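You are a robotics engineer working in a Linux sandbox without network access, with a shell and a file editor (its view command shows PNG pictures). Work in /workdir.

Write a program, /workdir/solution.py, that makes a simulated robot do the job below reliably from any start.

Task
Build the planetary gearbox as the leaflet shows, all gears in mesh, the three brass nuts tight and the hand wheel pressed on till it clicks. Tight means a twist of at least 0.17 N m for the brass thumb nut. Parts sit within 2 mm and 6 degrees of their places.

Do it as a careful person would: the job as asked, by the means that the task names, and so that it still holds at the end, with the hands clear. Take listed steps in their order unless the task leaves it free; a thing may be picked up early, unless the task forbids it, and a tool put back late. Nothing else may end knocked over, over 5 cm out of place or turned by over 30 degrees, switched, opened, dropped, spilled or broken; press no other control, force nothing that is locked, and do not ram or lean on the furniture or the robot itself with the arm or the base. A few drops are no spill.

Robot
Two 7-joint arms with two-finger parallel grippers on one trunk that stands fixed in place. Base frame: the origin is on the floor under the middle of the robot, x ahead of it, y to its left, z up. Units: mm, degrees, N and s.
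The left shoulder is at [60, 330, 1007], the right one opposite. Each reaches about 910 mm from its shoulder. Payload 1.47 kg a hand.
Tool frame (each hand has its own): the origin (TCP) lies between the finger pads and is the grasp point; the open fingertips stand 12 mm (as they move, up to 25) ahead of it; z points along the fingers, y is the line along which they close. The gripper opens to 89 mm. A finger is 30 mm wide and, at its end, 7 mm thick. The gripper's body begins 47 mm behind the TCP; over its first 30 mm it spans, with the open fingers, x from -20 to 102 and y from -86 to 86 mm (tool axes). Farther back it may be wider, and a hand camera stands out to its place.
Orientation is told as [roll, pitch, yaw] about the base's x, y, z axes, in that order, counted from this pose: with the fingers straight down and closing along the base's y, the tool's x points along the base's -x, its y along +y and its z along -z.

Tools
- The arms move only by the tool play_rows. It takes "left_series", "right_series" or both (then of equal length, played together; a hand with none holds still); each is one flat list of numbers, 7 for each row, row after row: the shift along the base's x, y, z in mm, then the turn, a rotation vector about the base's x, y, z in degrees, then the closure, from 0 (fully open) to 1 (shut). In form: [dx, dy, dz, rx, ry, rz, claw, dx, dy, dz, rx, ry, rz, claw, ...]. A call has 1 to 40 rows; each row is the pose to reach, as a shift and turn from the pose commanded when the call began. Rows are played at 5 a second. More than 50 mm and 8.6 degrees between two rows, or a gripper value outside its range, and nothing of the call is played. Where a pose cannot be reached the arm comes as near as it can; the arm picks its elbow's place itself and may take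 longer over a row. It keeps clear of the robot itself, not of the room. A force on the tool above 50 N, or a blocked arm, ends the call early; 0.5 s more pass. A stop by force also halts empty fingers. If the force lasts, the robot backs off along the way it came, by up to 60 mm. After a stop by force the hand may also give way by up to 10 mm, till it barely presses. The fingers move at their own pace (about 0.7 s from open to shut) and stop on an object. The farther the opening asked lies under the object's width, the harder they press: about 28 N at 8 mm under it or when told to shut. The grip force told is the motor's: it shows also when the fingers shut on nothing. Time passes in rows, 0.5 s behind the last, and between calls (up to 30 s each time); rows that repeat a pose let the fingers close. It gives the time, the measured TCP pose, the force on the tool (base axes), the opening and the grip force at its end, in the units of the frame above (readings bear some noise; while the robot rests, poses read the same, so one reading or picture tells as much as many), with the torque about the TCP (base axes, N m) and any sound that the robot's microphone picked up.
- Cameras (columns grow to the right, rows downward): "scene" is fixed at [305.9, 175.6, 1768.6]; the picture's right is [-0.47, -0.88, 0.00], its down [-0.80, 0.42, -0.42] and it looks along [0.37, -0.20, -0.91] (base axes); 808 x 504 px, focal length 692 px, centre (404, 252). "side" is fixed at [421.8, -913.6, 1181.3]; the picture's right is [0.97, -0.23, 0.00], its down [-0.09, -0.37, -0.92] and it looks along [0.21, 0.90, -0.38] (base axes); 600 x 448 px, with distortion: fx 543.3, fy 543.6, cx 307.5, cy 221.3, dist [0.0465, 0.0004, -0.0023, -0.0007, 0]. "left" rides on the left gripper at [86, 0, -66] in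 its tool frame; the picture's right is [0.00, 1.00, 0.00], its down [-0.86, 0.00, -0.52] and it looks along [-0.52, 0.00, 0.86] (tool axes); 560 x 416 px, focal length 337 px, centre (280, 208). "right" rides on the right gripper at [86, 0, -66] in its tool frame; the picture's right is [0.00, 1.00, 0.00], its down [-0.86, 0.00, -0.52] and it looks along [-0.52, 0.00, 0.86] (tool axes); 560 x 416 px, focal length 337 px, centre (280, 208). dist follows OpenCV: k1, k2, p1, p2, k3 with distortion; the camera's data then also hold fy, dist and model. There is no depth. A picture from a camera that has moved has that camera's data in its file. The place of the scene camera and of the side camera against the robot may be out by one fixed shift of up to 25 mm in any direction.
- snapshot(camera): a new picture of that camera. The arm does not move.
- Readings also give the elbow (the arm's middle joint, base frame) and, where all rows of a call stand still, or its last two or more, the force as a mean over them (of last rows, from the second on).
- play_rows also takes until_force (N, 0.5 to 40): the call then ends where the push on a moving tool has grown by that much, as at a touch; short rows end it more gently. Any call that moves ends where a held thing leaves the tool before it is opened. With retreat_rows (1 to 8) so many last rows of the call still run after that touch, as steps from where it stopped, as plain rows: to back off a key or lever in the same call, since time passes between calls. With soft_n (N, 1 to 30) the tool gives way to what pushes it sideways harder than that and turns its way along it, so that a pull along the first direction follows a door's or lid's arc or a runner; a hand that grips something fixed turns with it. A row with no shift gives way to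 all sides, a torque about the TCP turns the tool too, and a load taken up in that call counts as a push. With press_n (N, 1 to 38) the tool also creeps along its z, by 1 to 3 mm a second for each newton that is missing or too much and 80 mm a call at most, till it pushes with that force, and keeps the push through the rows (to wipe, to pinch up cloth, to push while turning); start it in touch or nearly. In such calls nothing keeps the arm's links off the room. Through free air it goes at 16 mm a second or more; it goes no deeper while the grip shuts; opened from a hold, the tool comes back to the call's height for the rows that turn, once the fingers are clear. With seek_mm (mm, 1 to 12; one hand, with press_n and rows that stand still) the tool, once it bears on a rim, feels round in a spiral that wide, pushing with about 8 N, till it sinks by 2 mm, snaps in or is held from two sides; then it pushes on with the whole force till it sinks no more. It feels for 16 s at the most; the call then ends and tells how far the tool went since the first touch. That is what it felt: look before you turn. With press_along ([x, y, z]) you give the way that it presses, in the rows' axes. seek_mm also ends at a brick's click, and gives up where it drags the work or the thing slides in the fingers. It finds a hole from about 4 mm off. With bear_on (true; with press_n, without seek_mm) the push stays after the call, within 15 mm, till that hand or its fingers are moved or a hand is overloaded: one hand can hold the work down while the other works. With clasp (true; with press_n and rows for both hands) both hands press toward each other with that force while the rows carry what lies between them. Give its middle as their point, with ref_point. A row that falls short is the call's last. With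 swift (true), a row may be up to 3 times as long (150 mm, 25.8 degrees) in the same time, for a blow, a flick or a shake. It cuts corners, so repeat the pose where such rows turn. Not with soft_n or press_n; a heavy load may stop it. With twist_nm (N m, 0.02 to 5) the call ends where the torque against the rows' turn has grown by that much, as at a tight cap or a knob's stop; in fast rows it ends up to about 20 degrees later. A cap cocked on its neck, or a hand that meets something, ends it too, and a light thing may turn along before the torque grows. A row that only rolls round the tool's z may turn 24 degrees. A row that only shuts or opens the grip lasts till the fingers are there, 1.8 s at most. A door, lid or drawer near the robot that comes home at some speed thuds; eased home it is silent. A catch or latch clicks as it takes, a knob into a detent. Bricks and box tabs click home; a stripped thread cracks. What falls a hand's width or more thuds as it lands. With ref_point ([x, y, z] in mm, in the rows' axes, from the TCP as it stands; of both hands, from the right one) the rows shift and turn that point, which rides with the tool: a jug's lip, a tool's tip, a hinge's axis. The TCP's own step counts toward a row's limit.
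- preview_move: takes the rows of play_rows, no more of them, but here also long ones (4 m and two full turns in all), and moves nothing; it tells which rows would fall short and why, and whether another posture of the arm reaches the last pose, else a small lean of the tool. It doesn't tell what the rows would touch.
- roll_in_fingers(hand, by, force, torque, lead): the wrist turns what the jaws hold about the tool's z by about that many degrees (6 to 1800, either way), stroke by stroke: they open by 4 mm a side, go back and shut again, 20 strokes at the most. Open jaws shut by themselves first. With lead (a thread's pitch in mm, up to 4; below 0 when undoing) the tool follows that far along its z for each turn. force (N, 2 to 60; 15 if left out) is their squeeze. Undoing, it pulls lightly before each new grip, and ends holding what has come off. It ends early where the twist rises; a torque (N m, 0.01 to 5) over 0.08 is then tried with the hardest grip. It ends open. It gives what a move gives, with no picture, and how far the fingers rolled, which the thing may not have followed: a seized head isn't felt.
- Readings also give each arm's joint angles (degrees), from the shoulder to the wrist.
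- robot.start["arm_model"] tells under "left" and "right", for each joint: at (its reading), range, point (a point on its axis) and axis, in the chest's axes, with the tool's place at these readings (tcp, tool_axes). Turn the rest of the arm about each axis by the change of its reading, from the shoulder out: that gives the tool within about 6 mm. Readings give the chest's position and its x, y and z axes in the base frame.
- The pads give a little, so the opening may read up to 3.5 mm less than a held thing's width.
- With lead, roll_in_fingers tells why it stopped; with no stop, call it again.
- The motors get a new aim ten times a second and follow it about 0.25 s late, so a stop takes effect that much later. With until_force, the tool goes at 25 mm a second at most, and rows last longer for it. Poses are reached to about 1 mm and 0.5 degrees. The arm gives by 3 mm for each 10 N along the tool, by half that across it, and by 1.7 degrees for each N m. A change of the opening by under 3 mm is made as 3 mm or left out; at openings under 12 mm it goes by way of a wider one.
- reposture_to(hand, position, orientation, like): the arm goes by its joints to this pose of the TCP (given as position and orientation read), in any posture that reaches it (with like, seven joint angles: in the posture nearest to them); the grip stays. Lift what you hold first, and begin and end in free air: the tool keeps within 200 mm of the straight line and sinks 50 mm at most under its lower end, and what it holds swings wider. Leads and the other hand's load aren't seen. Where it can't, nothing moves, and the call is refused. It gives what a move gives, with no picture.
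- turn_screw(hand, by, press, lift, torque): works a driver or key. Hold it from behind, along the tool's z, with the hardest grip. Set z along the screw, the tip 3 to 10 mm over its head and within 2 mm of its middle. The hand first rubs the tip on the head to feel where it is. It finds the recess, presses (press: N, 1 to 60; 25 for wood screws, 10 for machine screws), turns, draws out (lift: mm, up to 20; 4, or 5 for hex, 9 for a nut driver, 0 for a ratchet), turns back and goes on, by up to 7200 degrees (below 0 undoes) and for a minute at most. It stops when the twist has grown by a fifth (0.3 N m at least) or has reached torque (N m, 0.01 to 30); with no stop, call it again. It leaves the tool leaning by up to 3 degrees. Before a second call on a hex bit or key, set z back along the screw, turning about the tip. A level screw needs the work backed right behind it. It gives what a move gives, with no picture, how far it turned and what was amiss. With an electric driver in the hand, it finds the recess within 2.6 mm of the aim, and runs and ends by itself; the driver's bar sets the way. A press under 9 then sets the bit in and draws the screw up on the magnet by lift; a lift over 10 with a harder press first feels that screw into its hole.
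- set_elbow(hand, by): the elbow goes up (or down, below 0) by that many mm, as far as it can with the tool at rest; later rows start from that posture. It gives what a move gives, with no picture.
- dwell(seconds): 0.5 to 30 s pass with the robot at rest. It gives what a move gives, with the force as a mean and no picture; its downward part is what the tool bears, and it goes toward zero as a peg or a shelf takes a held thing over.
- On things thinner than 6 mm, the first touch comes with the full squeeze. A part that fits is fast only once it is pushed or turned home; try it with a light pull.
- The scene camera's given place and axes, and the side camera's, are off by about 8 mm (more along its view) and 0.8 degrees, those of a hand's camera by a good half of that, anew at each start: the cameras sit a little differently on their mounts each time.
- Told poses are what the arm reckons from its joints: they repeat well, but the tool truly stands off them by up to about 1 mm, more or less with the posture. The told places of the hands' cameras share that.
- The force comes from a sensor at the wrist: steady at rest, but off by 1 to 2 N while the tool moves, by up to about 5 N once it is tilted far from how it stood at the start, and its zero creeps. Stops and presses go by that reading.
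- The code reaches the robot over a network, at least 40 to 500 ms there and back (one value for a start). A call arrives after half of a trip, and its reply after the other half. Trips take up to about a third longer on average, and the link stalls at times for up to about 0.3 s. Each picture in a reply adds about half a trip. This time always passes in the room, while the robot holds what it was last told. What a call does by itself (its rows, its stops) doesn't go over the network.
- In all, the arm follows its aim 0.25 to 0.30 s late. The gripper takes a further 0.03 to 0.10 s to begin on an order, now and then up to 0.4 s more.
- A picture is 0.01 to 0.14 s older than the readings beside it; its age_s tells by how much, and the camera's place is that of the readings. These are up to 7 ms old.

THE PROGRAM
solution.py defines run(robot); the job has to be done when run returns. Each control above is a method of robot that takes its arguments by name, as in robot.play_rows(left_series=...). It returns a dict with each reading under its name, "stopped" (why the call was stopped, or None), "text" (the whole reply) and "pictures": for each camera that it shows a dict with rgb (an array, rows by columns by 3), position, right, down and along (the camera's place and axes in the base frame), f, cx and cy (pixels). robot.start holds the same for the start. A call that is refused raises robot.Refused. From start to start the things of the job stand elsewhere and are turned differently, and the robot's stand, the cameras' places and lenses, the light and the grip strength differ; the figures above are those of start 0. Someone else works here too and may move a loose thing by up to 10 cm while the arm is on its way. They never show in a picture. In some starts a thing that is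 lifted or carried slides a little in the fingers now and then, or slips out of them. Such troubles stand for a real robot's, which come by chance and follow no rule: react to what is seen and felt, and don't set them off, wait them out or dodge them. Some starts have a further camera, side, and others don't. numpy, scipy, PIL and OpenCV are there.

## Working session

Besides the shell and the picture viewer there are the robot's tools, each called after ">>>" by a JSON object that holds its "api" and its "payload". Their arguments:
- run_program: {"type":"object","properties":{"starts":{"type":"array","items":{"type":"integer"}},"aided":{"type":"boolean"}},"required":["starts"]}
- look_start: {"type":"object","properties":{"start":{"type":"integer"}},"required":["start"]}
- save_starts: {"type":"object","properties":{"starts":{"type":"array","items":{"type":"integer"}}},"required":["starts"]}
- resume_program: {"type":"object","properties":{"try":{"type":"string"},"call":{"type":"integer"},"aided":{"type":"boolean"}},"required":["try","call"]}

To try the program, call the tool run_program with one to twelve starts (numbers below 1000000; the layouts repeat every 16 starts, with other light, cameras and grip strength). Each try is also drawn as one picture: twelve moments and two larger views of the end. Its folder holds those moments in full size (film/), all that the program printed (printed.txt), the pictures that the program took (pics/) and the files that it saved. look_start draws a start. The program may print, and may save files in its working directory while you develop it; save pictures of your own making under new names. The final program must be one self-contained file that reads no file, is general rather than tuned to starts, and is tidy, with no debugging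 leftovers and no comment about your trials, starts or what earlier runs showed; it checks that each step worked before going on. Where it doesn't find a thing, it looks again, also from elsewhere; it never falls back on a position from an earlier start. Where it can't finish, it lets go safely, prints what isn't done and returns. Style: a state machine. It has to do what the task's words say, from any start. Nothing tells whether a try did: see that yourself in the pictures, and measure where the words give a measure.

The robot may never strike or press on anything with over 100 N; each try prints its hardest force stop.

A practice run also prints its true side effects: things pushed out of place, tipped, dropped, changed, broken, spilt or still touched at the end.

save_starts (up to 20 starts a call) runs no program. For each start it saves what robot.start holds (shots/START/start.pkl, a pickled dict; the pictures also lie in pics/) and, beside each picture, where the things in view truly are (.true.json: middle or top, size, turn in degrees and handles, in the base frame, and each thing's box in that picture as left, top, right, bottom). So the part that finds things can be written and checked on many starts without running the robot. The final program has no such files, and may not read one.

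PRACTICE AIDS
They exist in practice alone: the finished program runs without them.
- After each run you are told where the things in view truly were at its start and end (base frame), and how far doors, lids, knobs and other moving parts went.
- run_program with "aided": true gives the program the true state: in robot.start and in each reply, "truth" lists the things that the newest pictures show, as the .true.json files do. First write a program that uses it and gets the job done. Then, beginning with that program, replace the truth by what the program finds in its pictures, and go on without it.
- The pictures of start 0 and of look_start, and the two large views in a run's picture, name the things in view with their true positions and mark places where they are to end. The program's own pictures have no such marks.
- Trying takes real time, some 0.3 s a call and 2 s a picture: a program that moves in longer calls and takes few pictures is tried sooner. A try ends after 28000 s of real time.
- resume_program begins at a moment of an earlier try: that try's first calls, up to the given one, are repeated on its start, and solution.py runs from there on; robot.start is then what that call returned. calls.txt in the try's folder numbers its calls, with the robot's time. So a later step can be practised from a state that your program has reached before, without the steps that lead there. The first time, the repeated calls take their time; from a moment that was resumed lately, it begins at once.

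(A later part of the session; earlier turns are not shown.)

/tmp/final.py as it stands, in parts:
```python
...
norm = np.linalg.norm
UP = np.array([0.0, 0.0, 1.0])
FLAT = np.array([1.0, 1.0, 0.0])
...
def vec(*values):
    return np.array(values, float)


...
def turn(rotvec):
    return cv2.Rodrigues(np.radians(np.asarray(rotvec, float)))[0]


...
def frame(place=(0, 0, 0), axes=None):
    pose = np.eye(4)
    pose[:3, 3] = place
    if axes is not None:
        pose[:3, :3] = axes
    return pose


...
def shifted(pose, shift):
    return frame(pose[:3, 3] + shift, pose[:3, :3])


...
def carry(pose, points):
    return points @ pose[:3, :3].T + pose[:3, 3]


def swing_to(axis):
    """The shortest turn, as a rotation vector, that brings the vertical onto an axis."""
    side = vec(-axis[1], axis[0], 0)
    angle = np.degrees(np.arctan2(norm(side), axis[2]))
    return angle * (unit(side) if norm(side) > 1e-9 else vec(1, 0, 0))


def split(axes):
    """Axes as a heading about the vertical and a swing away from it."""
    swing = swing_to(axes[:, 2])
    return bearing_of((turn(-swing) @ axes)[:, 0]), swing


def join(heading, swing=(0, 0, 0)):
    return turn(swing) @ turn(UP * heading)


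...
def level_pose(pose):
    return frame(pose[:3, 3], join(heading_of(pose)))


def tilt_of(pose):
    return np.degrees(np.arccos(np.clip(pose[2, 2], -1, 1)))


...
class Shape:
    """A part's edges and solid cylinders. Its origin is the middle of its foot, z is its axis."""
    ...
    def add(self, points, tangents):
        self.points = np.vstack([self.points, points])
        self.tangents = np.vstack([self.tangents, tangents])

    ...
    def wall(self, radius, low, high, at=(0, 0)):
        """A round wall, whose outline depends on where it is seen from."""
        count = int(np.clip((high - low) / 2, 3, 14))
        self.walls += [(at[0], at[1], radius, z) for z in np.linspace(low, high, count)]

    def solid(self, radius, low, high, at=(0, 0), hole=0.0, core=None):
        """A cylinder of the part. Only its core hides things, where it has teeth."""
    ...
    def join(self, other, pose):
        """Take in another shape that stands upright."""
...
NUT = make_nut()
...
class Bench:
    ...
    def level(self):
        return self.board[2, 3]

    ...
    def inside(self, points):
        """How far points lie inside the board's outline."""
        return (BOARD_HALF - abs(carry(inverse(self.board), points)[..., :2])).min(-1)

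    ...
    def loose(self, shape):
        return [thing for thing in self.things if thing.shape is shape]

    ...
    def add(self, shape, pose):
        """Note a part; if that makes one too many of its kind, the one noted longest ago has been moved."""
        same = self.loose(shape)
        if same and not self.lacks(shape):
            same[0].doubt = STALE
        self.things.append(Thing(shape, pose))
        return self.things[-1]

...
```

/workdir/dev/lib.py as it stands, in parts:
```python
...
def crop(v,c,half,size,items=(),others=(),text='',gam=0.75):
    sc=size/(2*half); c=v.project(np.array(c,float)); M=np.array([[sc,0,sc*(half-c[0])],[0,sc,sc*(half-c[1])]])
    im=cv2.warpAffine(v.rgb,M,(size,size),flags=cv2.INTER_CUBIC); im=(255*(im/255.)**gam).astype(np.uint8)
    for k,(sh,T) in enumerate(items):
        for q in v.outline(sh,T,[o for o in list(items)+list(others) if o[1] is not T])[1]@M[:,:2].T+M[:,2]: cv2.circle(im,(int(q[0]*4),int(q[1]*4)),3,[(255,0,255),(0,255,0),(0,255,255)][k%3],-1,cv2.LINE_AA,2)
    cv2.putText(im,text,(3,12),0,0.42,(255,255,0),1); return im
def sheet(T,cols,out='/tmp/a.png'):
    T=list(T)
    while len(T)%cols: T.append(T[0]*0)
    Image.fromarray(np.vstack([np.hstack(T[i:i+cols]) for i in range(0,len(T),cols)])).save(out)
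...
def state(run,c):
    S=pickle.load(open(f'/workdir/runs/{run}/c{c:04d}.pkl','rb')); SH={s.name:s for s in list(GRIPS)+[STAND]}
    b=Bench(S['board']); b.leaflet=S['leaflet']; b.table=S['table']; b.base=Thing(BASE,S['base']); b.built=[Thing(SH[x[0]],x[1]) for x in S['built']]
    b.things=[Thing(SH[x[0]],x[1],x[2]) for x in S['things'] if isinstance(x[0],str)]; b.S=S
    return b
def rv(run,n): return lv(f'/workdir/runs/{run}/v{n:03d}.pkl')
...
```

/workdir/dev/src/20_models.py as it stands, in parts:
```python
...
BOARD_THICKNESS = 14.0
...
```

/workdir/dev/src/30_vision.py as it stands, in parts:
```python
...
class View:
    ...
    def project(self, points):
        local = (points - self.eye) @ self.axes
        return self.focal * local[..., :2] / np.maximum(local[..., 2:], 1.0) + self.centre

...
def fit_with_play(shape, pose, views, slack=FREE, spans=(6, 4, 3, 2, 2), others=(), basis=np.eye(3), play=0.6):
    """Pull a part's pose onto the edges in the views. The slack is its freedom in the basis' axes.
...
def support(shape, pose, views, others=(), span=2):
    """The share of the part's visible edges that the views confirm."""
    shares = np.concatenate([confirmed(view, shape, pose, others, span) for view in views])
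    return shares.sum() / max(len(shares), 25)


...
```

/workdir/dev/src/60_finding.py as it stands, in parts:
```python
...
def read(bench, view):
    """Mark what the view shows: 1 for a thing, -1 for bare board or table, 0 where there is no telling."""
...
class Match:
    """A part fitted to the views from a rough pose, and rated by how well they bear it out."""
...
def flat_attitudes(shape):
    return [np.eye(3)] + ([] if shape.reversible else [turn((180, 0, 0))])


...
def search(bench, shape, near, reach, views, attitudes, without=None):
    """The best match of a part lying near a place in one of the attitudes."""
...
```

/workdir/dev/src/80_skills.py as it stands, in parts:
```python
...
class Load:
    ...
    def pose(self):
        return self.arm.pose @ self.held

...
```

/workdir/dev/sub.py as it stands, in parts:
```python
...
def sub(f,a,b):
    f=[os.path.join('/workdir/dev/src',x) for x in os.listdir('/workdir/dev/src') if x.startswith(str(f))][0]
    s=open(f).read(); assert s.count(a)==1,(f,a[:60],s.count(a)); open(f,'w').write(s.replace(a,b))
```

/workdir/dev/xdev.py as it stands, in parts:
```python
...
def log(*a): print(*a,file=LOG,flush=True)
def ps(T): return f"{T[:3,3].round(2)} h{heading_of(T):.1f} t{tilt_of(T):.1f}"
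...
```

```bash
cd /workdir; for r in 51 54; do grep -n -E "stop" runs/023_start$r/log.txt | grep -v "force on the tool change" | cut -c1-250; grep -n -i "50 N\|force" runs/023_start$r/calls.txt | head; done; ls runs/023_start51 | grep -v -E "^[cv][0-9]+"
```

```text
34:  !stop t288.8 p[621.6  -69.8  814.66] F[-0.1  0.2  1. ] M[-0.07, 0.02, 0.01] g31.7/25.3 stopped in row 11 (right hand): the force on the tool passed {'stops so far': '1, the hardest at 50 N'}
35:      stopped in row 11 (right hand): the force on the tool passed its limit at 50 N (the readings are from after the stop); the commanded pose is now the m [ 0.  -0.4  1.5]
353:  !short t1552.3 p[ 598.8  -111.    866.26] F[-3.9 -0.5  3.1] M[-0.04, -0.05, 0.02] g23.7/24.9  {'stops so far': '1, the hardest at 50 N'}
364:  * t1645.3 p[ 598.9  -110.    865.86] F[-0.6  0.2  0.6] M[-0.03, -0.07, -0.02] g35.6/0.2  {'stops so far': '1, the hardest at 50 N', 'fingers rolled': 1080.0, 'strokes': 7}
365:  * t1699.2 p[ 598.6  -110.9   864.86] F[-0.5  0.2  0.7] M[-0.03, -0.06, -0.01] g35.6/0.1 the twist at the wrist rose to the torque asked for {'stops so far': '1, the hardest at 50 N', 'fingers rolled': 618.0, 'strokes': 6}
391:  !short t1802.8 p[597.9  -30.9  867.66] F[-4.4  1.1  4.3] M[-0.05, -0.01, 0.01] g23.1/24.3  {'stops so far': '1, the hardest at 50 N'}
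402:  * t1891.7 p[598.4  -30.7  865.86] F[-0.4  0.2  0.7] M[-0.02, -0.05, -0.02] g35.9/0.0  {'stops so far': '1, the hardest at 50 N', 'fingers rolled': 1070.0, 'strokes': 7}
403:  * t1948.1 p[597.9  -31.   864.76] F[-0.3  0.3  0.9] M[-0.04, -0.02, -0.02] g36.4/0.1 the twist at the wrist rose to the torque asked for {'stops so far': '1, the hardest at 50 N', 'fingers rolled': 634.0, 'strokes': 6}
418:  !short t2005.0 p[667.1  -69.3  867.46] F[-1.3  2.4  4. ] M[-0.06, 0.0, 0.01] g23.1/24.1  {'stops so far': '1, the hardest at 50 N'}
429:  * t2091.8 p[667.8  -68.4  865.66] F[-0.6  0.1  0.8] M[-0.01, -0.06, -0.01] g35.6/0.0  {'stops so far': '1, the hardest at 50 N', 'fingers rolled': 1060.0, 'strokes': 7}
430:  * t2145.8 p[667.1  -69.3  864.36] F[-0.5  0.2  1. ] M[-0.03, -0.06, -0.02] g35.6/0.0 the twist at the wrist rose to the torque asked for {'stops so far': '1, the hardest at 50 N', 'fingers rolled': 644.0, 'strokes': 6}
477:  !short t2275.4 p[621.4  -70.7  898.96] F[-2.1 -0.8 16.3] M[-0.12, 0.1, -0.01] g0.0/22.2  {'stops so far': '1, the hardest at 50 N'}
479:  !short t2277.9 p[621.4  -70.4  898.26] F[-3.  -1.2 28.9] M[-0.11, 0.04, -0.02] g0.0/22.3  {'stops so far': '1, the hardest at 50 N'}
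481:  * t2280.3 p[621.2  -70.7  897.56] F[-4.1 -1.1 41.4] M[-0.19, 0.2, -0.01] g0.0/22.5  {'heard': 'snap', 'stops so far': '1, the hardest at 50 N'}
482:  !short t2280.3 p[621.2  -70.7  897.56] F[-4.1 -1.1 41.4] M[-0.19, 0.2, -0.01] g0.0/22.5  {'heard': 'snap', 'stops so far': '1, the hardest at 50 N'}
484:  !short t2282.8 p[621.2  -70.6  897.56] F[-3.7 -0.9 40. ] M[-0.15, 0.14, -0.01] g0.0/22.0  {'stops so far': '1, the hardest at 50 N'}
486:  !short t2285.1 p[622.   -70.6  898.06] F[-0.2  0.7  9. ] M[-0.03, -0.04, -0.02] g0.0/21.8  {'stops so far': '1, the hardest at 50 N'}
488:  !short t2287.0 p[620.   -72.1  926.16] F[-0.4  0.4  1. ] M[-0.07, -0.04, -0.02] g0.0/20.7  {'stops so far': '1, the hardest at 50 N'}
74:  !stop t454.9 p[615.8  -15.6  814.78] F[-0.1  0.  -0.1] M[-0.02, 0.01, -0.01] g31.9/27.0 stopped in row 11 (right hand): the force on the tool passed {'stops so far': '1, the hardest at 50 N'}
75:      stopped in row 11 (right hand): the force on the tool passed its limit at 50 N (the readings are from after the stop); the commanded pose is now the m [-1. -0.  1.]
77:  !stop t455.9 p[615.8  -15.7  814.58] F[0.  0.3 0. ] M[-0.05, 0.01, 0.0] g40.7/0.2 stopped in row 1 (right hand): the force on the tool passed  {'stops so far': '2, the hardest at 50 N'}
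78:      stopped in row 1 (right hand): the force on the tool passed its limit at 50 N (the readings are from after the stop); the commanded pose is now the me [ 0.  -0.1 -0.2]
378:  !short t1590.4 p[588.1  19.4 868.5] F[-0.6 -0.8  1.8] M[0.26, -0.07, 0.0] g23.5/26.4  {'stops so far': '2, the hardest at 50 N'}
389:  * t1682.7 p[593.5  23.6 864.1] F[-0.8 -1.1  1.1] M[0.17, -0.12, -0.03] g35.7/0.1  {'stops so far': '2, the hardest at 50 N', 'fingers rolled': 1090.0, 'strokes': 7}
390:  * t1748.0 p[593.   24.6 862.5] F[-0.5 -1.3  1.7] M[0.21, -0.07, -0.03] g36.3/0.1 the twist at the wrist rose to the torque asked for {'stops so far': '2, the hardest at 50 N', 'fingers rolled': 658.0, 'strokes': 7}
405:  !short t1812.1 p[593.1  -54.8  866.88] F[-6.1 -1.8  4.3] M[-0.07, -0.02, 0.01] g23.1/24.0  {'stops so far': '2, the hardest at 50 N'}
416:  * t1900.6 p[592.3  -55.5  866.98] F[-0.1  0.2  0.7] M[-0.04, -0.03, -0.02] g35.7/0.1  {'stops so far': '2, the hardest at 50 N', 'fingers rolled': 1090.0, 'strokes': 7}
417:  * t1955.4 p[592.6  -56.5  865.88] F[0.2 0.4 0.8] M[-0.07, 0.01, -0.01] g35.7/0.1 the twist at the wrist rose to the torque asked for {'stops so far': '2, the hardest at 50 N', 'fingers rolled': 591.0, 'strokes': 6}
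435:  !short t2028.6 p[662.7  -16.2  867.38] F[-1.6  0.4  4.1] M[-0.03, 0.1, 0.01] g23.5/26.3  {'stops so far': '2, the hardest at 50 N'}
446:  * t2118.3 p[662.8  -15.4  865.88] F[0.2 0.4 0.4] M[-0.07, 0.0, -0.01] g35.9/0.2  {'stops so far': '2, the hardest at 50 N', 'fingers rolled': 1070.0, 'strokes': 7}
447:  * t2173.6 p[662.4  -16.7  865.28] F[0.1 0.  0.6] M[0.01, -0.01, -0.01] g36.3/0.0 the twist at the wrist rose to the torque asked for {'stops so far': '2, the hardest at 50 N', 'fingers rolled': 617.0, 'strokes': 6}
499:  !short t2341.0 p[618.1  -15.5  899.38] F[-0.1 -0.7 15.3] M[-0.12, 0.17, -0.01] g0.0/22.1  {'stops so far': '2, the hardest at 50 N'}
501:  !short t2343.5 p[618.1  -15.8  898.68] F[-1.9 -1.2 28.5] M[-0.1, 0.13, 0.0] g0.0/21.9  {'stops so far': '2, the hardest at 50 N'}
503:  * t2346.0 p[617.3  -16.   897.98] F[-2.5 -1.7 39.7] M[-0.22, 0.22, -0.02] g0.0/22.0  {'heard': 'snap', 'stops so far': '2, the hardest at 50 N'}
504:  !short t2346.0 p[617.3  -16.   897.98] F[-2.5 -1.7 39.7] M[-0.22, 0.22, -0.02] g0.0/22.0  {'heard': 'snap', 'stops so far': '2, the hardest at 50 N'}
506:  !short t2348.5 p[617.3  -16.   897.98] F[-2.7 -2.  41.1] M[-0.2, 0.25, -0.02] g0.0/22.0  {'stops so far': '2, the hardest at 50 N'}
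508:  !short t2351.0 p[618.3  -15.6  898.48] F[0.5 0.8 8.7] M[-0.07, 0.02, 0.0] g0.0/22.4  {'stops so far': '2, the hardest at 50 N'}
510:  !short t2352.9 p[616.6  -16.2  926.18] F[-0.2  0.3  0. ] M[-0.04, -0.05, -0.02] g0.0/22.9  {'stops so far': '2, the hardest at 50 N'}
calls.txt
film
film.png
log.txt
pics
printed.txt
solution.py
start.pkl
```

```bash
cd /workdir; for d in runs/0{17,18,19,20,21,22,23}_*; do [ -f $d/log.txt ] && { h=$(grep -o "stops so far': '[^']*'" $d/log.txt | tail -1); [ -n "$h" ] && echo "$d $h :: $(grep -B8 -m1 'passed its limit' $d/log.txt | grep CHECK | tail -1)"; }; done; sed -n 26,42p runs/023_start51/log.txt | cut -c1-200;  sed -n 66,84p runs/023_start54/log.txt | cut -c1-200
```

```text
runs/019_start0 stops so far': '1, the hardest at 50 N' :: CHECK 97 t298 fit_part large bearing
runs/022_start38 stops so far': '1, the hardest at 50 N' :: CHECK 608 t1514 move_part small bearing
runs/022_start41 stops so far': '1, the hardest at 50 N' :: CHECK 470 t1234 move_part small bearing
runs/023_start51 stops so far': '1, the hardest at 50 N' :: 
runs/023_start54 stops so far': '2, the hardest at 50 N' :: CHECK 153 t437 fit_part large bearing
  held v31 [ 0.37  0.14 26.69] p0.0 r-0.2 h0.1 0.72
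  box [31] [622.14 -69.69 752.91] h0.0 t0.0 0.72
  settled [ 0.35 -0.07 -0.34]
  held v32 [ 0.3   0.32 26.05] p0.0 r-0.2 h0.1 0.67
  box [32] [621.88 -69.84 753.05] h0.0 t0.0 0.71
  settled [ 0.23 -0.2   0.46]
  held v33 [ 0.36  0.33 26.59] p0.1 r-0.2 h0.1 0.68
  box [33] [621.82 -69.88 753.06] h0.0 t0.0 0.72
  !stop t288.8 p[621.6  -69.8  814.66] F[-0.1  0.2  1. ] M[-0.07, 0.02, 0.01] g31.7/25.3 stopped in row 11 (right hand): the force on the tool passed {'stops so far': '1, the hardest at 50 N'}
      stopped in row 11 (right hand): the force on the tool passed its limit at 50 N (the readings are from after the stop); the commanded pose is now the m [ 0.  -0.4  1.5]
  lowered 6.0 lat [ 0.2 -0.2] mouth [0. 0.] 0.0 F [-0.1  0.2  1. ]
CHECK 98 t292 check large bearing
  box [35] [622.04 -69.84 752.91] h0.1 t0.0 0.84
  float v35 
  SEATED large bearing v35 [-0.   0.1  0.3] h1.5 t0.8 s0.87 f1.00 d0.2
  float v35 
CHECK 102 t299 choose output carrier
  grip large bearing right g31.9 F[-0.2  0.2  0. ] [ 0.32 -0.02 27.47] p-0.1 r0.3 h0.0
  held0 v50 [ 0.28 -0.05 27.49] p-0.1 r0.3 h0.0 0.68
CHECK 153 t437 fit_part large bearing
  held v51 [ 0.35 -0.11 27.26] p-0.0 r0.3 h0.0 0.68
  box [51] [616.61 -16.13 753.14] h0.3 t0.0 0.72
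  settled [-0.17 -0.49 -0.42]
  held v52 [ 0.32 -0.17 27.42] p-0.0 r0.3 h0.0 0.67
  box [52] [616.6  -16.32 752.9 ] h0.2 t0.0 0.72
  !stop t454.9 p[615.8  -15.6  814.78] F[-0.1  0.  -0.1] M[-0.02, 0.01, -0.01] g31.9/27.0 stopped in row 11 (right hand): the force on the tool passed {'stops so far': '1, the hardest at 50 N'}
      stopped in row 11 (right hand): the force on the tool passed its limit at 50 N (the readings are from after the stop); the commanded pose is now the m [-1. -0.  1.]
  lowered 5.5 lat [-0.5  0.8] mouth [0. 0.] 0.0 F [-0.1  0.  -0.1]
  !stop t455.9 p[615.8  -15.7  814.58] F[0.  0.3 0. ] M[-0.05, 0.01, 0.0] g40.7/0.2 stopped in row 1 (right hand): the force on the tool passed  {'stops so far': '2, the hardest at 50 N'}
      stopped in row 1 (right hand): the force on the tool passed its limit at 50 N (the readings are from after the stop); the commanded pose is now the me [ 0.  -0.1 -0.2]
CHECK 161 t458 check large bearing
  box [54] [615.96 -15.87 753.05] h0.3 t0.0 0.83
  float v54 
  SEATED large bearing v54 [0.4 0.2 0.1] h0.1 t0.5 s0.87 f0.99 d0.5
  float v54 
CHECK 165 t464 choose output carrier
```

```bash
cd /workdir; cat dev/src/10_geom.py dev/src/00_head.py; sed -n 1,150p dev/src/20_models.py
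```

```text
import functools
import itertools

import cv2
import numpy as np
from scipy.spatial.transform import Rotation

# ---------------------------------------------------------------- geometry
# Lengths are in mm and angles in degrees. A pose is a 4 x 4 matrix.

norm = np.linalg.norm
UP = np.array([0.0, 0.0, 1.0])
FLAT = np.array([1.0, 1.0, 0.0])
TOOL_AT_REST = np.diag([-1.0, 1.0, -1.0])
HANGING = np.diag([1.0, -1.0, -1.0])


def vec(*values):
    return np.array(values, float)


def unit(v):
    return v / max(norm(v), 1e-9)


def wrap(angle, period=360.0):
    return (angle + period / 2) % period - period / 2


def bearing_of(v):
    return np.degrees(np.arctan2(v[1], v[0]))


def polar(radius, angle, z=0.0):
    return vec(radius * np.cos(np.radians(angle)), radius * np.sin(np.radians(angle)), z)


def turn(rotvec):
    return cv2.Rodrigues(np.radians(np.asarray(rotvec, float)))[0]


def rotvec_of(matrix):
    return Rotation.from_matrix(matrix).as_rotvec(degrees=True)


def frame(place=(0, 0, 0), axes=None):
    pose = np.eye(4)
    pose[:3, 3] = place
    if axes is not None:
        pose[:3, :3] = axes
    return pose


def spin(angle):
    return frame(axes=turn(UP * angle))


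def shifted(pose, shift):
    return frame(pose[:3, 3] + shift, pose[:3, :3])


def inverse(pose):
    return frame(-pose[:3, 3] @ pose[:3, :3], pose[:3, :3].T)


def carry(pose, points):
    return points @ pose[:3, :3].T + pose[:3, 3]


def swing_to(axis):
    """The shortest turn, as a rotation vector, that brings the vertical onto an axis."""
    side = vec(-axis[1], axis[0], 0)
    angle = np.degrees(np.arctan2(norm(side), axis[2]))
    return angle * (unit(side) if norm(side) > 1e-9 else vec(1, 0, 0))


def split(axes):
    """Axes as a heading about the vertical and a swing away from it."""
    swing = swing_to(axes[:, 2])
    return bearing_of((turn(-swing) @ axes)[:, 0]), swing


def join(heading, swing=(0, 0, 0)):
    return turn(swing) @ turn(UP * heading)


def heading_of(pose):
    return split(pose[:3, :3])[0]


def level_pose(pose):
    return frame(pose[:3, 3], join(heading_of(pose)))


def tilt_of(pose):
    return np.degrees(np.arccos(np.clip(pose[2, 2], -1, 1)))


def tool_axes(heading, swing=(0, 0, 0)):
    """Axes of a hand that points down, its camera toward the heading, then swung."""
    return join(heading, swing) @ HANGING


def angle_between(a, b):
    return np.degrees(np.arccos(np.clip(unit(a) @ unit(b), -1, 1)))
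"""Build the planetary gearbox of the leaflet with two arms and their hand cameras.

The robot sets its hand cameras on the gearbox's base, takes stock of the bench, and brings the base within easy
reach. Then, for each step of the leaflet, it finds the part, takes it, lines it up by camera, lowers it by touch
and looks whether it sits. Planets are set to mesh before a ring goes over them, the nuts are twisted tight, and
the hand wheel is pressed until it clicks. After a mishap it looks at the bench anew and takes the step up again.

The class Job, at the end of the file, is the state machine.
"""
# ---------------------------------------------------------------- shapes of the parts

STUD_CIRCLE = 46.1
PIN_CIRCLE = 21.65
TOOTH_PITCH = 30.0
BOARD_HALF = vec(147, 317)
BOARD_THICKNESS = 14.0
LEAFLET_SIZE = vec(420, 297)
LEAFLET_LEAN = 30.0
SQUARE = np.array([(1.0, 1, 0), (-1, 1, 0), (-1, -1, 0), (1, -1, 0)])


def thirds(radius):
    return [polar(radius, angle) for angle in (0, 120, 240)]


class Shape:
    """A part's edges and solid cylinders. Its origin is the middle of its foot, z is its axis."""

    def __init__(self, name, height, period=None, reversible=False):
        self.name = name
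        self.height = height
        self.period = period
        self.reversible = reversible
        self.points = np.zeros((0, 3))
        self.tangents = np.zeros((0, 3))
        self.walls = []
        self.solids = np.zeros((0, 6))
        self.skin = np.zeros((0, 3))

    def add(self, points, tangents):
        self.points = np.vstack([self.points, points])
        self.tangents = np.vstack([self.tangents, tangents])

    def circle(self, radius, z, at=(0, 0), count=None, phase=0.0):
        count = count or int(np.clip(radius * 3, 10, 80))
        a = (np.arange(count) + phase) * 2 * np.pi / count
        self.add(np.c_[at[0] + radius * np.cos(a), at[1] + radius * np.sin(a), 0 * a + z],
                 np.c_[-np.sin(a), np.cos(a), 0 * a])

    def line(self, start, end, count):
        steps = (np.arange(count)[:, None] + 0.5) / count
        self.add(start + (end - start) * steps, np.tile(unit(end - start), (count, 1)))

    def polygon(self, corners, count):
        for k in range(len(corners)):
            self.line(vec(*corners[k - 1]), vec(*corners[k]), count)

    def flanks(self, teeth, tip, root, z, count):
        """Both flanks of each tooth; tip and root are (radius, half width)."""
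        for k, side in itertools.product(range(teeth), (1, -1)):
            axes = turn(UP * 360 * k / teeth)
            self.line(axes @ vec(tip[0], side * tip[1], z), axes @ vec(root[0], side * root[1], z), count)

    def wall(self, radius, low, high, at=(0, 0)):
        """A round wall, whose outline depends on where it is seen from."""
        count = int(np.clip((high - low) / 2, 3, 14))
        self.walls += [(at[0], at[1], radius, z) for z in np.linspace(low, high, count)]

    def solid(self, radius, low, high, at=(0, 0), hole=0.0, core=None):
        """A cylinder of the part. Only its core hides things, where it has teeth."""
        self.solids = np.vstack([self.solids, [at[0], at[1], core or radius, hole, low, high]])
        count = max(6, int(radius * 2.5))
        rim = np.array([polar(1, a) for a in np.arange(count) * 360 / count])
        rings = [(radius, z) for z in np.linspace(low, high, 2 + int((high - low) / 4))]
        rings += [(r, high) for r in np.arange(radius - 4, hole, -4)]
        self.skin = np.vstack([self.skin] + [rim * r + vec(at[0], at[1], z) for r, z in rings])

    def join(self, other, pose):
        """Take in another shape that stands upright."""
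        self.add(carry(pose, other.points), other.tangents @ pose[:3, :3].T)
        lift = pose[2, 3]
        self.walls += [(*carry(pose, vec(x, y, 0))[:2], radius, z + lift) for x, y, radius, z in other.walls]
        solids = [(*carry(pose, vec(x, y, 0))[:2], radius, hole, low + lift, high + lift)
                  for x, y, radius, hole, low, high in other.solids]
        self.solids = np.vstack([self.solids, solids])

    def edges_from(self, eye):
        """Edge points and their directions as seen from an eye given in the part's frame."""
        if not self.walls:
            return self.points, self.tangents
        x, y, radius, z = np.array(self.walls).T
        toward = np.arctan2(eye[1] - y, eye[0] - x)
        spread = np.arccos(np.minimum(1, radius / np.hypot(eye[0] - x, eye[1] - y)))
        outline = [np.c_[x + radius * np.cos(a), y + radius * np.sin(a), z]
                   for a in (toward + spread, toward - spread)]
        return np.vstack([self.points] + outline), np.vstack([self.tangents, np.tile(UP, (2 * len(x), 1))])

    def hides(self, points, eye, margin=-0.25):
        """Which points, given in the part's frame, the part hides from the eye."""
        x, y, radius, hole, low, high = self.solids.T[:, :, None]
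        sight = eye - points
        rise = np.where(abs(sight[:, 2]) < 1e-6, 1e-6, sight[:, 2])
        ends = np.clip([(low - margin - points[:, 2]) / rise, (high + margin - points[:, 2]) / rise], 0, 1)
        first, last = ends.min(0), ends.max(0)
        dx, dy = points[:, 0] - x, points[:, 1] - y
        nearest = -(dx * sight[:, 0] + dy * sight[:, 1]) / (sight[:, 0] ** 2 + sight[:, 1] ** 2 + 1e-9)
        at_first, at_last, closest = (np.hypot(dx + sight[:, 0] * t, dy + sight[:, 1] * t)
                                      for t in (first, last, np.clip(nearest, first, last)))
        through_hole = (hole > 0) & (np.maximum(at_first, at_last) <= hole - margin)
        return ((last > first) & (closest < radius + margin) & ~through_hole).any(0)

    def radius(self):
        return norm(self.skin[:, :2], axis=1).max()

    def size(self):
        """The radius of the ball round the part's middle that holds it."""
        return norm(self.skin - UP * self.height / 2, axis=1).max()

    def lowest(self, pose):
        return carry(pose, self.skin)[:, 2].min()

    def middle(self, pose):
        return carry(pose, UP * self.height / 2)

    def reversed(self, pose):
        return pose @ frame(UP * self.height, turn((180, 0, 0)))


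def gear_teeth(shape, height, faces):
    for z in faces:
        shape.flanks(12, (12.0, 0.02), (9.5, 1.31), z, 3)
        shape.circle(11.4, z, count=12)
        shape.circle(8.6, z, count=12, phase=0.5)
    shape.solid(12.6, 0, height, hole=3.3 if shape.reversible else 0, core=10.5)


def make_base():
    shape = Shape("base", 85.0, period=360)
    shape.polygon(SQUARE * 59.3 + UP * 10.3, 24)
    shape.circle(40.3, 36.0)
    shape.circle(16.3, 34.7)
    shape.solid(40.4, 27, 36.1, hole=16.9)
    for at in thirds(STUD_CIRCLE):
        shape.wall(2.78, 41, 79, at)
        shape.wall(7.8, 12, 31, at)
        shape.circle(2.0, 85, at)
        shape.solid(2.8, 33, 84.5, at)
        shape.circle(7.8, 35.5, at)
        shape.solid(7.8, 10, 35.5, at)
    plate = [(0, 0, 58.5, 0, 0, 9.5)] + [(x, y, 20, 0, 0, 9.5) for x, y, _ in SQUARE * 38.5]
    shape.solids = np.vstack([shape.solids, plate])
    grid = np.linspace(-60, 60, 31)
    plate = [(x, y, z) for x in grid for y in grid for z in (0, 5, 10)
             if z == 10 or max(abs(x), abs(y)) == 60]
    shape.skin = np.vstack([shape.skin, plate])
    return shape
```

```bash
cd /workdir/dev; cp -r src /workdir/dev/src_023; cat > /tmp/e.py <<'E'
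from sub import sub
sub(50,'''    def levels(self, middles, radius):''','''    def sunk(self, shape, pose):
        """How deep a part in this pose would reach into the board or the table."""
        points = carry(pose, shape.skin)
        depth = self.level - points[:, 2]
        return np.maximum(depth - BOARD_THICKNESS, np.minimum(depth, self.inside(points))).max()

    def levels(self, middles, radius):''')
sub(60,'''    """The match for a pose that is nearly right; a part that stands on the board or the table stands level."""''',
 '''    """The match for a pose that is nearly right. A part lies on the bench, not in it; on its face, it lies level."""''')
sub(60,'''    middle = shape.middle(match.pose)
    floor = float(bench.floor(middle))
    if tilt_of(match.pose) < 12 and abs(middle[2] - shape.height / 2 - floor) < 4.5:
        upright = level_pose(shifted(match.pose, middle - match.pose[:3, 3]))
        upright[2, 3] = floor
        standing = Match(shape, upright, views, others, vec(6, 6, 0.001, 0.001, 0.001, 20), (4, 3, 2, 2))
        feet = carry(standing.pose, shape.skin[shape.skin[:, 2] < BOARD_THICKNESS - 1])
''','''    match.merit -= 0.08 * max(bench.sunk(shape, match.pose) - 1.5, 0)
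    middle = shape.middle(match.pose)
    floor = float(bench.floor(middle))
    if slope_of(match.pose) < 12 and abs(middle[2] - shape.height / 2 - floor) < 4.5:
        standing = Match(shape, shape.laid_on(floor, match.pose), views, others,
                         vec(6, 6, 0.001, 0.001, 0.001, 20), (4, 3, 2, 2))
        skin = carry(standing.pose, shape.skin)
        feet = skin[skin[:, 2] < floor + BOARD_THICKNESS - 1]
''')
sub(60,"self.standing = tilt_of(self.pose) < 0.1","self.standing = slope_of(self.pose) < 0.1")
sub(10,'''def tool_axes(heading''','''def slope_of(pose):
    """The tilt, counted from upright or from upside down, whichever is nearer."""
    return 90 - abs(90 - tilt_of(pose))


def tool_axes(heading''')
sub(20,'''    def reversed(self, pose):''','''    def laid_on(self, floor, pose):
        """The pose, set level on a floor with the same face down."""
        way_up = np.sign(pose[2, 2])
        place = self.middle(pose) * FLAT + UP * (floor + (1 - way_up) * self.height / 2)
        return frame(place, turn(-swing_to(way_up * pose[:3, 2])) @ pose[:3, :3])

    def reversed(self, pose):''')
E
python3 /tmp/e.py 2>&1 || PYTHONPATH=. python3 /tmp/e.py; cat sub.py py; grep -n "def make_nut" -A14 src/20_models.py;  grep -n "def make_wheel" -A16 src/20_models.py
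```

```text
Traceback (most recent call last):
  File "/tmp/e.py", line 1, in <module>
    from sub import sub
ModuleNotFoundError: No module named 'sub'
import os
def sub(f,a,b):
    f=[os.path.join('/workdir/dev/src',x) for x in os.listdir('/workdir/dev/src') if x.startswith(str(f))][0]
    s=open(f).read(); assert s.count(a)==1,(f,a[:60],s.count(a)); open(f,'w').write(s.replace(a,b))
#!/bin/sh
cd /workdir/dev; (echo "from lib import *"; cat) > /workdir/dev/_t$$.py; python3 _t$$.py "$@"; rm -f _t$$.py
254:def make_nut():
255-    shape = Shape("nut", 14.2)
256-    for radius, z in ((11.15, 14.2), (3.15, 14.2), (11.6, 4.9), (6.0, 0), (3.15, 0)):
257-        shape.circle(radius, z, count=36 if radius > 7 else 16)
258-    shape.wall(11.8, 6, 12.7)
259-    shape.wall(6.0, 0.8, 4.2)
260-    shape.solid(11.9, 4.9, 14.2, hole=3.15, core=11.15)
261-    shape.solid(6.0, 0, 4.9, hole=3.15)
262-    return shape
263-
264-
265-def make_tube(name, height, radius, hole, chamfer=0.0):
266-    shape = Shape(name, height, reversible=True)
267-    for z in (chamfer, height - chamfer):
268-        shape.circle(radius - chamfer / 4, z, count=32)
275:def make_wheel():
276-    shape = Shape("hand wheel", 19.5, period=TOOTH_PITCH)
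277-    for z in (10.2, 19.5):
278-        shape.flanks(12, (23.7, 0.3), (21.4, 4.6), z, 3)
279-    shape.circle(9.5, 0)
280-    shape.wall(9.5, 1, 9)
281-    shape.solid(23.7, 10.2, 19.5, core=21.4)
282-    shape.solid(9.5, 0, 10.2)
283-    return shape
284-
285-
286-BOARD = make_board()
287-LEAFLET = make_leaflet()
288-BASE = make_base()
289-LARGE_BEARING = make_bearing("large bearing", 8.0, 15.85, (9.6, 13.8), 7.35)
290-SMALL_BEARING = make_bearing("small bearing", 7.0, 10.8, (5.55, 9.25), 3.9)
291-OUTPUT_CARRIER = make_carrier("output carrier", 34.0, (19.4, 24.2))
```

```bash
cd /workdir/dev; cat > t_flip.py <<'E'
exec(open('/workdir/dev/lib.py').read())
# upright against upside down, for the close looks
want=sys.argv[1].split(',')
for run in sys.argv[2:]:
    last=None; out=[]
    for l in open(f'/workdir/runs/{run}/log.txt'):
        m=re.match(r'CHECK (\d+)',l)
        if m: last=int(m.group(1)); continue
        m=re.match(r'\s+inspect (.*) v(\d+) \[([-\d. ]+)\]',l)
        if not m or m.group(1) not in want: continue
        n=int(m.group(2)); p=np.array(m.group(3).split(),float)
        nxt=min(int(f[-8:-4]) for f in glob.glob(f'/workdir/runs/{run}/c0*.pkl') if int(f[-8:-4])>last)
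        b=state(run,nxt); t=min(b.things,key=lambda t:norm(t.pose[:3,3]-p))
        if slope_of(t.pose)>12: continue
        V=[rv(run,n-1),rv(run,n)]
        for v in V: read(b,v)
        M=[search(b,t.shape,t.middle,8,V,[a],t) for a in flat_attitudes(t.shape)]
        out.append(f"{t.shape.name[:3]}{n} t{tilt_of(t.pose):.0f}: "+' / '.join(f"t{tilt_of(m.pose):.0f} s{m.support:.2f} m{m.merit:.2f}" for m in M))
    print(run,' | '.join(out),flush=True)
E
(python3 t_flip.py nut $(cd ../runs; ls -d 023_* | head -6) > /tmp/f1.txt &  python3 t_flip.py nut $(cd ../runs; ls -d 023_* | tail -5) > /tmp/f2.txt; wait); cat /tmp/f1.txt /tmp/f2.txt; nproc
```

```text
023_start48 nut176 t0: t0 s0.81 m2.88 / t175 s0.50 m2.46 | nut186 t0: t0 s0.81 m2.90 / t176 s0.55 m2.54 | nut190 t0: t0 s0.79 m2.88 / t179 s0.49 m2.46
023_start50 nut203 t0: t0 s0.74 m2.82 / t178 s0.52 m2.50 | nut213 t0: t0 s0.86 m2.96 / t178 s0.62 m2.65 | nut227 t0: t0 s0.84 m2.94 / t177 s0.60 m2.62
023_start51 nut173 t0: t0 s0.79 m2.86 / t171 s0.47 m2.41 | nut183 t0: t0 s0.82 m2.92 / t176 s0.50 m2.47 | nut187 t0: t0 s0.70 m2.78 / t176 s0.48 m2.44 | nut197 t0: t0 s0.73 m2.83 / t176 s0.49 m2.46
023_start52 nut177 t0: t0 s0.78 m2.87 / t179 s0.57 m2.57 | nut187 t0: t0 s0.81 m2.89 / t179 s0.57 m2.57 | nut193 t0: t0 s0.77 m2.86 / t179 s0.54 m2.54 | nut200 t0: t0 s0.80 m2.89 / t179 s0.56 m2.56 | nut210 t0: t0 s0.78 m2.83 / t178 s0.44 m2.34
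023_start54 nut24 t0: t0 s0.81 m2.90 / t176 s0.56 m2.56 | nut196 t0: t0 s0.74 m2.83 / t174 s0.53 m2.52 | nut205 t0: t0 s0.87 m2.96 / t175 s0.55 m2.54
023_start57 nut185 t0: t0 s0.91 m3.01 / t175 s0.50 m2.47 | nut212 t0: t0 s0.86 m2.95 / t175 s0.51 m2.49 | nut222 t1: t1 s0.86 m2.81 / t172 s0.49 m2.41 | nut232 t0: t0 s0.77 m2.85 / t179 s0.53 m2.51
023_start58 nut182 t0: t0 s0.83 m2.92 / t177 s0.48 m2.44 | nut191 t0: t1 s0.72 m2.42 / t180 s0.55 m2.62
023_start60 nut165 t0: t0 s0.78 m2.86 / t176 s0.49 m2.46 | nut174 t0: t0 s0.70 m2.78 / t180 s0.55 m2.55 | nut184 t0: t0 s0.84 m2.93 / t175 s0.51 m2.49
023_start61 nut184 t0: t0 s0.80 m2.79 / t175 s0.47 m2.33 | nut193 t0: t1 s0.86 m2.85 / t177 s0.49 m2.44 | nut202 t0: t0 s0.79 m2.86 / t176 s0.51 m2.48 | nut206 t0: t0 s0.78 m2.85 / t175 s0.46 m2.39
023_start62 nut172 t0: t0 s0.83 m2.91 / t178 s0.45 m2.37 | nut181 t0: t0 s0.84 m2.93 / t176 s0.51 m2.48 | nut191 t0: t0 s0.78 m2.86 / t177 s0.47 m2.43
023_start63 nut168 t178: t0 s0.67 m2.64 / t180 s0.72 m2.77 | nut180 t0: t0 s0.88 m2.98 / t179 s0.61 m2.64 | nut189 t0: t0 s0.76 m2.85 / t179 s0.53 m2.52 | nut203 t0: t0 s0.80 m2.90 / t178 s0.51 m2.49
2
```

```bash
cd /workdir/dev; grep -n "inspect nut" ../runs/0{17,18,19,20,21,22,23}_*/log.txt | grep -E "t1[67][0-9]|t180" | cut -c1-140; ./py <<'E'
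T=[]
for run,n,c in (('023_start58',191,594),('023_start63',168,None)):
    if c is None:
        last=None
        for l in open(f'/workdir/runs/{run}/log.txt'):
            m=re.match(r'CHECK (\d+)',l)
            if m: last=int(m.group(1))
            if f'inspect nut v{n}' in l: p=np.array(re.search(r'\[([-\d. ]+)\]',l).group(1).split(),float); break
        c=min(int(f[-8:-4]) for f in glob.glob(f'/workdir/runs/{run}/c0*.pkl') if int(f[-8:-4])>last)
    b=state(run,c); V=[rv(run,n-1),rv(run,n)]
    for v in V: read(b,v)
    t=min(b.loose(NUT),key=lambda t:norm(V[0].project(t.middle)-V[0].centre))
    m=search(b,NUT,t.middle,8,V,[turn((180,0,0))],t); print(ps(m.pose),m.support,V[0].clarity)
    for v in V:
        T+=[crop(v,t.middle,42,340),crop(v,t.middle,42,340,[(NUT,m.pose)])]
sheet(T,4)
E
```

```text
../runs/022_start37/log.txt:378:  inspect nut v180 [ 518.46 -248.13  754.97] h-132.1 t177.2
../runs/022_start42/log.txt:398:  inspect nut v199 [ 634.23 -323.83  754.98] h136.4 t177.8
../runs/022_start47/log.txt:331:  inspect nut v175 [513.71  25.94 755.01] h7.8 t178.0
../runs/023_start63/log.txt:322:  inspect nut v168 [514.97  27.35 754.46] h101.5 t177.8
[ 633.96 -323.15  753.8 ] h-158.4 t180.0 0.5512732318852811 1.0
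[515.14  27.43 753.9 ] h49.2 t180.0 0.7180069229568309 0.82016599729494
```

View /tmp/a.png

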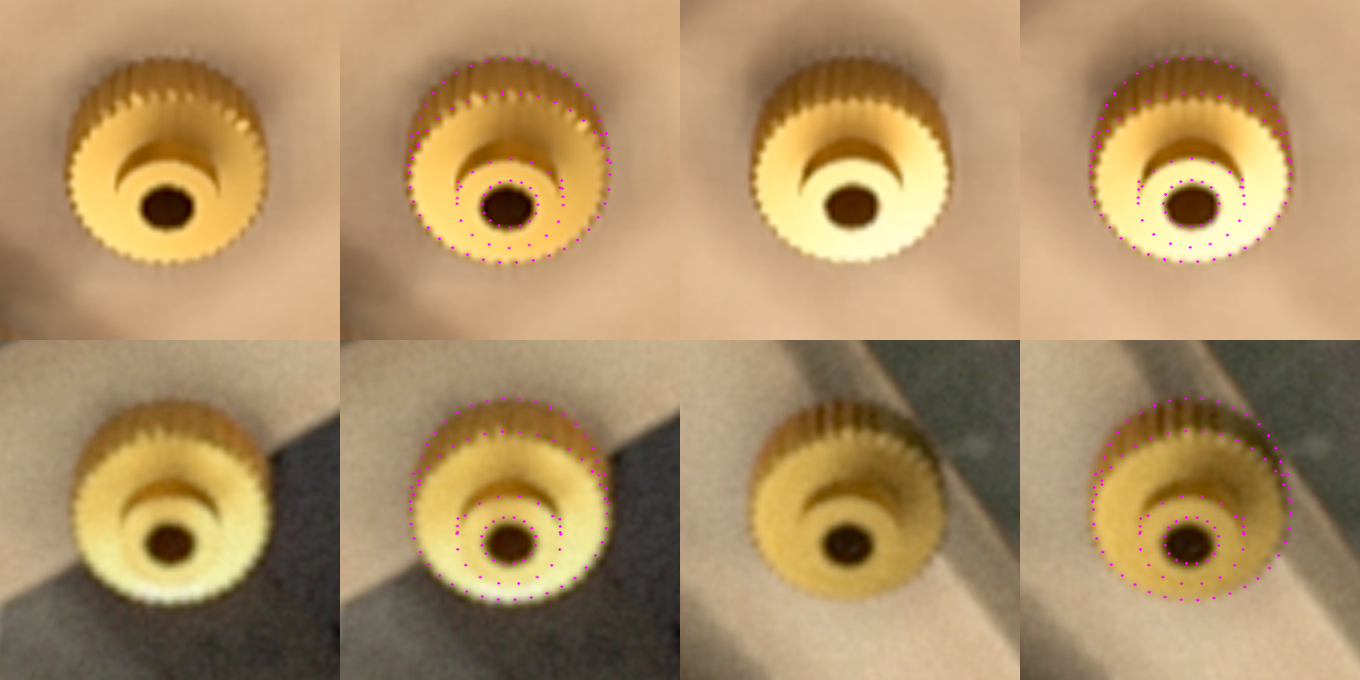

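```bash
cd /workdir/dev; cat > /tmp/e.py <<'E'
from sub import sub
sub(20,'''        self.tangents = np.zeros((0, 3))
        self.walls''','''        self.tangents = np.zeros((0, 3))
        self.sides = np.zeros(0)
        self.walls''')
sub(20,'''    def add(self, points, tangents):
        self.points = np.vstack([self.points, points])
        self.tangents = np.vstack([self.tangents, tangents])

    def circle(self, radius, z, at=(0, 0), count=None, phase=0.0):''','''    def add(self, points, tangents, side=0):
        """Edge points; those with a side show only from above (1) or only from below (-1)."""
        self.points = np.vstack([self.points, points])
        self.tangents = np.vstack([self.tangents, tangents])
        self.sides = np.r_[self.sides, np.zeros(len(points)) + side]

    def circle(self, radius, z, at=(0, 0), count=None, phase=0.0, side=0):''')
sub(20,"np.c_[-np.sin(a), np.cos(a), 0 * a])","np.c_[-np.sin(a), np.cos(a), 0 * a], side)")
sub(20,"other.tangents @ pose[:3, :3].T)","other.tangents @ pose[:3, :3].T, other.sides)")
sub(20,'''        if not self.walls:
            return self.points, self.tangents
''','''        facing = self.sides * (eye[2] - self.points[:, 2]) >= 0
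        points, tangents = self.points[facing], self.tangents[facing]
        if not self.walls:
            return points, tangents
''')
sub(20,"return np.vstack([self.points] + outline), np.vstack([self.tangents, np.tile","return np.vstack([points] + outline), np.vstack([tangents, np.tile")
E
PYTHONPATH=. python3 /tmp/e.py; grep -n "\.points\b\|\.tangents" src/*.py | grep -v "self\.\(points\|tangents\)"; cat >> lib.py <<'E'
def inspected(run,n):
    """bench, thing, views of the close look that ended with view n"""
    last=None
    for l in open(f'/workdir/runs/{run}/log.txt'):
        m=re.match(r'CHECK (\d+)',l)
        if m: last=int(m.group(1))
        m=re.match(rf'\s+inspect (.*) v{n} \[([-\d. ]+)\]',l)
        if m: p=np.array(m.group(2).split(),float); break
    b=state(run,min(int(f[-8:-4]) for f in glob.glob(f'/workdir/runs/{run}/c0*.pkl') if int(f[-8:-4])>last)); V=[rv(run,n-1),rv(run,n)]
    for v in V: read(b,v)
    return b,min(b.things,key=lambda t:norm(t.pose[:3,3]-p)),V
E
./py <<'E'
D=[]
for run,n in (('023_start58',191),('023_start63',168),('022_start37',180),('022_start42',199),('022_start47',175)):
    b,t,V=inspected(run,n); m=search(b,NUT,t.middle,8,V,[turn((180,0,0))],t); D.append((NUT.laid_on(float(b.floor(t.middle)),m.pose),V)); print(run,ps(m.pose),round(m.support,2))
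def mk(p):
    s=Shape('nut',14.2)
    s.circle(p[0],p[1],count=36,side=-1); s.circle(p[2],14.2,count=36,side=-1); s.circle(p[3],0,count=16); s.circle(p[4],0,count=16); s.circle(p[5],p[1]-0.3,count=16,side=-1)
    s.wall(11.8,6,12.7); s.wall(6.0,.8,4.2); s.solid(11.9,4.9,14.2,hole=3.15,core=11.15); s.solid(6.0,0,4.9,hole=3.15); return s
def sc(p):
    s=mk(p); out=[]
    for P,V in D:
        _,seen=fit_with_play(s,P,V,vec(6,6,.001,.001,.001,.001),(3,2,2)); out.append(np.mean([support(s,q,[v]) for q,v in zip(seen,V)]))
    return np.array(out)
p=vec(11.15,4.9,11.6,6,3.15,6); print(sc(p))
for it in range(3):
    for k in range(6):
        C=[p+np.eye(6)[k]*d for d in (0,-.15,.15,-.3,.3)]; p=max(C,key=lambda q:sc(q).mean())
    print(p,sc(p))
E
```

```text
src/20_models.py:74:        self.add(carry(pose, other.points), other.tangents @ pose[:3, :3].T, other.sides)
src/30_vision.py:189:    points = np.repeat(carry(pose, BASE.points), 2, 0)
src/30_vision.py:198:    shown = [view.project(carry(sighting, BASE.points)) for view, sighting in zip(views, sightings)]
023_start58 [ 633.97 -323.15  753.8 ] h-157.1 t180.0 0.55
023_start63 [515.14  27.43 753.9 ] h49.2 t180.0 0.72
022_start37 [ 518.63 -248.05  753.9 ] h167.8 t180.0 0.59
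022_start42 [ 634.11 -323.61  753.6 ] h137.3 t180.0 0.68
022_start47 [513.65  26.08 753.9 ] h41.2 t180.0 0.74
[0.72 0.74 0.71 0.69 0.81]
[11.    4.75 11.6   6.15  3.    6.15] [0.76 0.75 0.68 0.71 0.82]
[11.15  4.6  11.75  6.15  3.    6.15] [0.71 0.77 0.72 0.71 0.83]
[11.15  4.9  11.75  6.15  3.    6.15] [0.74 0.76 0.72 0.7  0.83]
```

```bash
cd /workdir/dev; cat > /tmp/e.py <<'E'
from sub import sub
sub(20,'''    for radius, z in ((11.15, 14.2), (3.15, 14.2), (11.6, 4.9), (6.0, 0), (3.15, 0)):
        shape.circle(radius, z, count=36 if radius > 7 else 16)
''','''    from_above = ((11.15, 14.2), (3.15, 14.2), (11.6, 4.9), (6.0, 0))
    from_below = ((11.7, 14.2), (11.15, 4.9), (6.1, 4.6), (6.1, 0), (3.05, 0))
    for side, circles in ((1, from_above), (-1, from_below)):
        for radius, z in circles:
            shape.circle(radius, z, count=36 if radius > 7 else 16, side=side)
''')
E
PYTHONPATH=. python3 /tmp/e.py; (python3 t_flip.py nut 022_start37 022_start42 022_start47 023_start58 023_start63 > /tmp/f1.txt &  python3 t_flip.py nut 023_start50 023_start51 023_start60 023_start54 > /tmp/f2.txt; wait); cat /tmp/f1.txt /tmp/f2.txt;  python3 t_flip.py "hand wheel,cover,middle carrier,output carrier,input sun" 023_start50 023_start51 023_start63 022_start37
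```

```text
022_start37 nut161 t0: t0 s0.83 m2.92 / t180 s0.53 m2.55 | nut170 t0: t1 s0.83 m2.83 / t176 s0.48 m2.46 | nut180 t177: t0 s0.58 m2.53 / t180 s0.71 m2.80 | nut188 t0: t1 s0.85 m2.86 / t175 s0.47 m2.46
022_start42 nut190 t0: t0 s0.80 m2.88 / t179 s0.50 m2.50 | nut199 t178: t5 s0.68 m2.46 / t180 s0.69 m2.82 | nut207 t0: t0 s0.74 m2.82 / t178 s0.47 m2.44 | nut217 t0: t0 s0.89 m2.97 / t179 s0.57 m2.59
022_start47 nut175 t178: t4 s0.71 m2.45 / t180 s0.84 m2.90 | nut187 t0: t0 s0.90 m3.00 / t175 s0.46 m2.44 | nut197 t0: t0 s0.75 m2.84 / t175 s0.47 m2.45 | nut211 t0: t0 s0.73 m2.82 / t175 s0.47 m2.45
023_start58 nut182 t0: t0 s0.83 m2.92 / t179 s0.55 m2.57 | nut191 t0: t1 s0.72 m2.42 / t180 s0.74 m2.87
023_start63 nut168 t178: t0 s0.67 m2.64 / t180 s0.76 m2.84 | nut180 t0: t0 s0.88 m2.98 / t170 s0.47 m2.45 | nut189 t0: t0 s0.76 m2.85 / t175 s0.48 m2.46 | nut203 t0: t0 s0.80 m2.90 / t174 s0.48 m2.46
023_start50 nut203 t0: t0 s0.74 m2.82 / t176 s0.49 m2.48 | nut213 t0: t0 s0.86 m2.96 / t175 s0.54 m2.56 | nut227 t0: t0 s0.84 m2.94 / t176 s0.48 m2.48
023_start51 nut173 t0: t0 s0.79 m2.86 / t175 s0.41 m2.32 | nut183 t0: t0 s0.83 m2.92 / t180 s0.52 m2.53 | nut187 t0: t0 s0.70 m2.78 / t176 s0.45 m2.42 | nut197 t0: t0 s0.73 m2.83 / t174 s0.44 m2.40
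023_start60 nut165 t0: t0 s0.78 m2.86 / t178 s0.49 m2.46 | nut174 t0: t0 s0.70 m2.78 / t172 s0.43 m2.37 | nut184 t0: t0 s0.84 m2.93 / t179 s0.53 m2.54
023_start54 nut24 t0: t0 s0.81 m2.90 / t173 s0.36 m2.22 | nut196 t0: t0 s0.74 m2.83 / t175 s0.45 m2.42 | nut205 t0: t0 s0.87 m2.96 / t178 s0.51 m2.50
023_start50 out41 t0: t0 s0.79 m3.30 / t180 s0.78 m3.22 | mid96 t0: t0 s0.88 m3.49 / t180 s0.88 m3.30 | inp168 t0: t0 s0.77 m2.87 / t180 s0.17 m1.15 | cov177 t11: t5 s0.30 m1.88 / t179 s0.29 m2.22 | han244 t1: t1 s0.79 m3.11 / t176 s0.21 m1.72
023_start51 out41 t0: t0 s0.72 m3.31 / t180 s0.77 m3.21 | mid90 t0: t0 s0.85 m3.45 / t180 s0.82 m3.33 | inp145 t0: t0 s0.75 m2.86 / t180 s0.17 m1.17 | cov154 t0: t0 s0.69 m3.59 / t176 s0.45 m2.49 | han215 t10: t10 s0.75 m3.08 / t164 s0.22 m1.53
023_start63 out44 t0: t0 s0.75 m3.35 / t180 s0.78 m3.22 | mid92 t0: t0 s0.89 m3.49 / t180 s0.89 m3.40 | inp137 t0: t0 s0.77 m2.93 / t180 s0.21 m1.26 | cov146 t0: t0 s0.74 m3.61 / t180 s0.70 m2.72 | han221 t1: t1 s0.77 m3.10 / t179 s0.58 m2.92
022_start37 out37 t5: t5 s0.78 m3.30 / t174 s0.72 m3.17 | mid78 t0: t0 s0.89 m3.50 / t180 s0.88 m3.30 | inp132 t0: t0 s0.76 m2.75 / t180 s0.14 m1.08 | han206 t0: t0 s0.82 m3.16 / t171 s0.21 m1.73
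```

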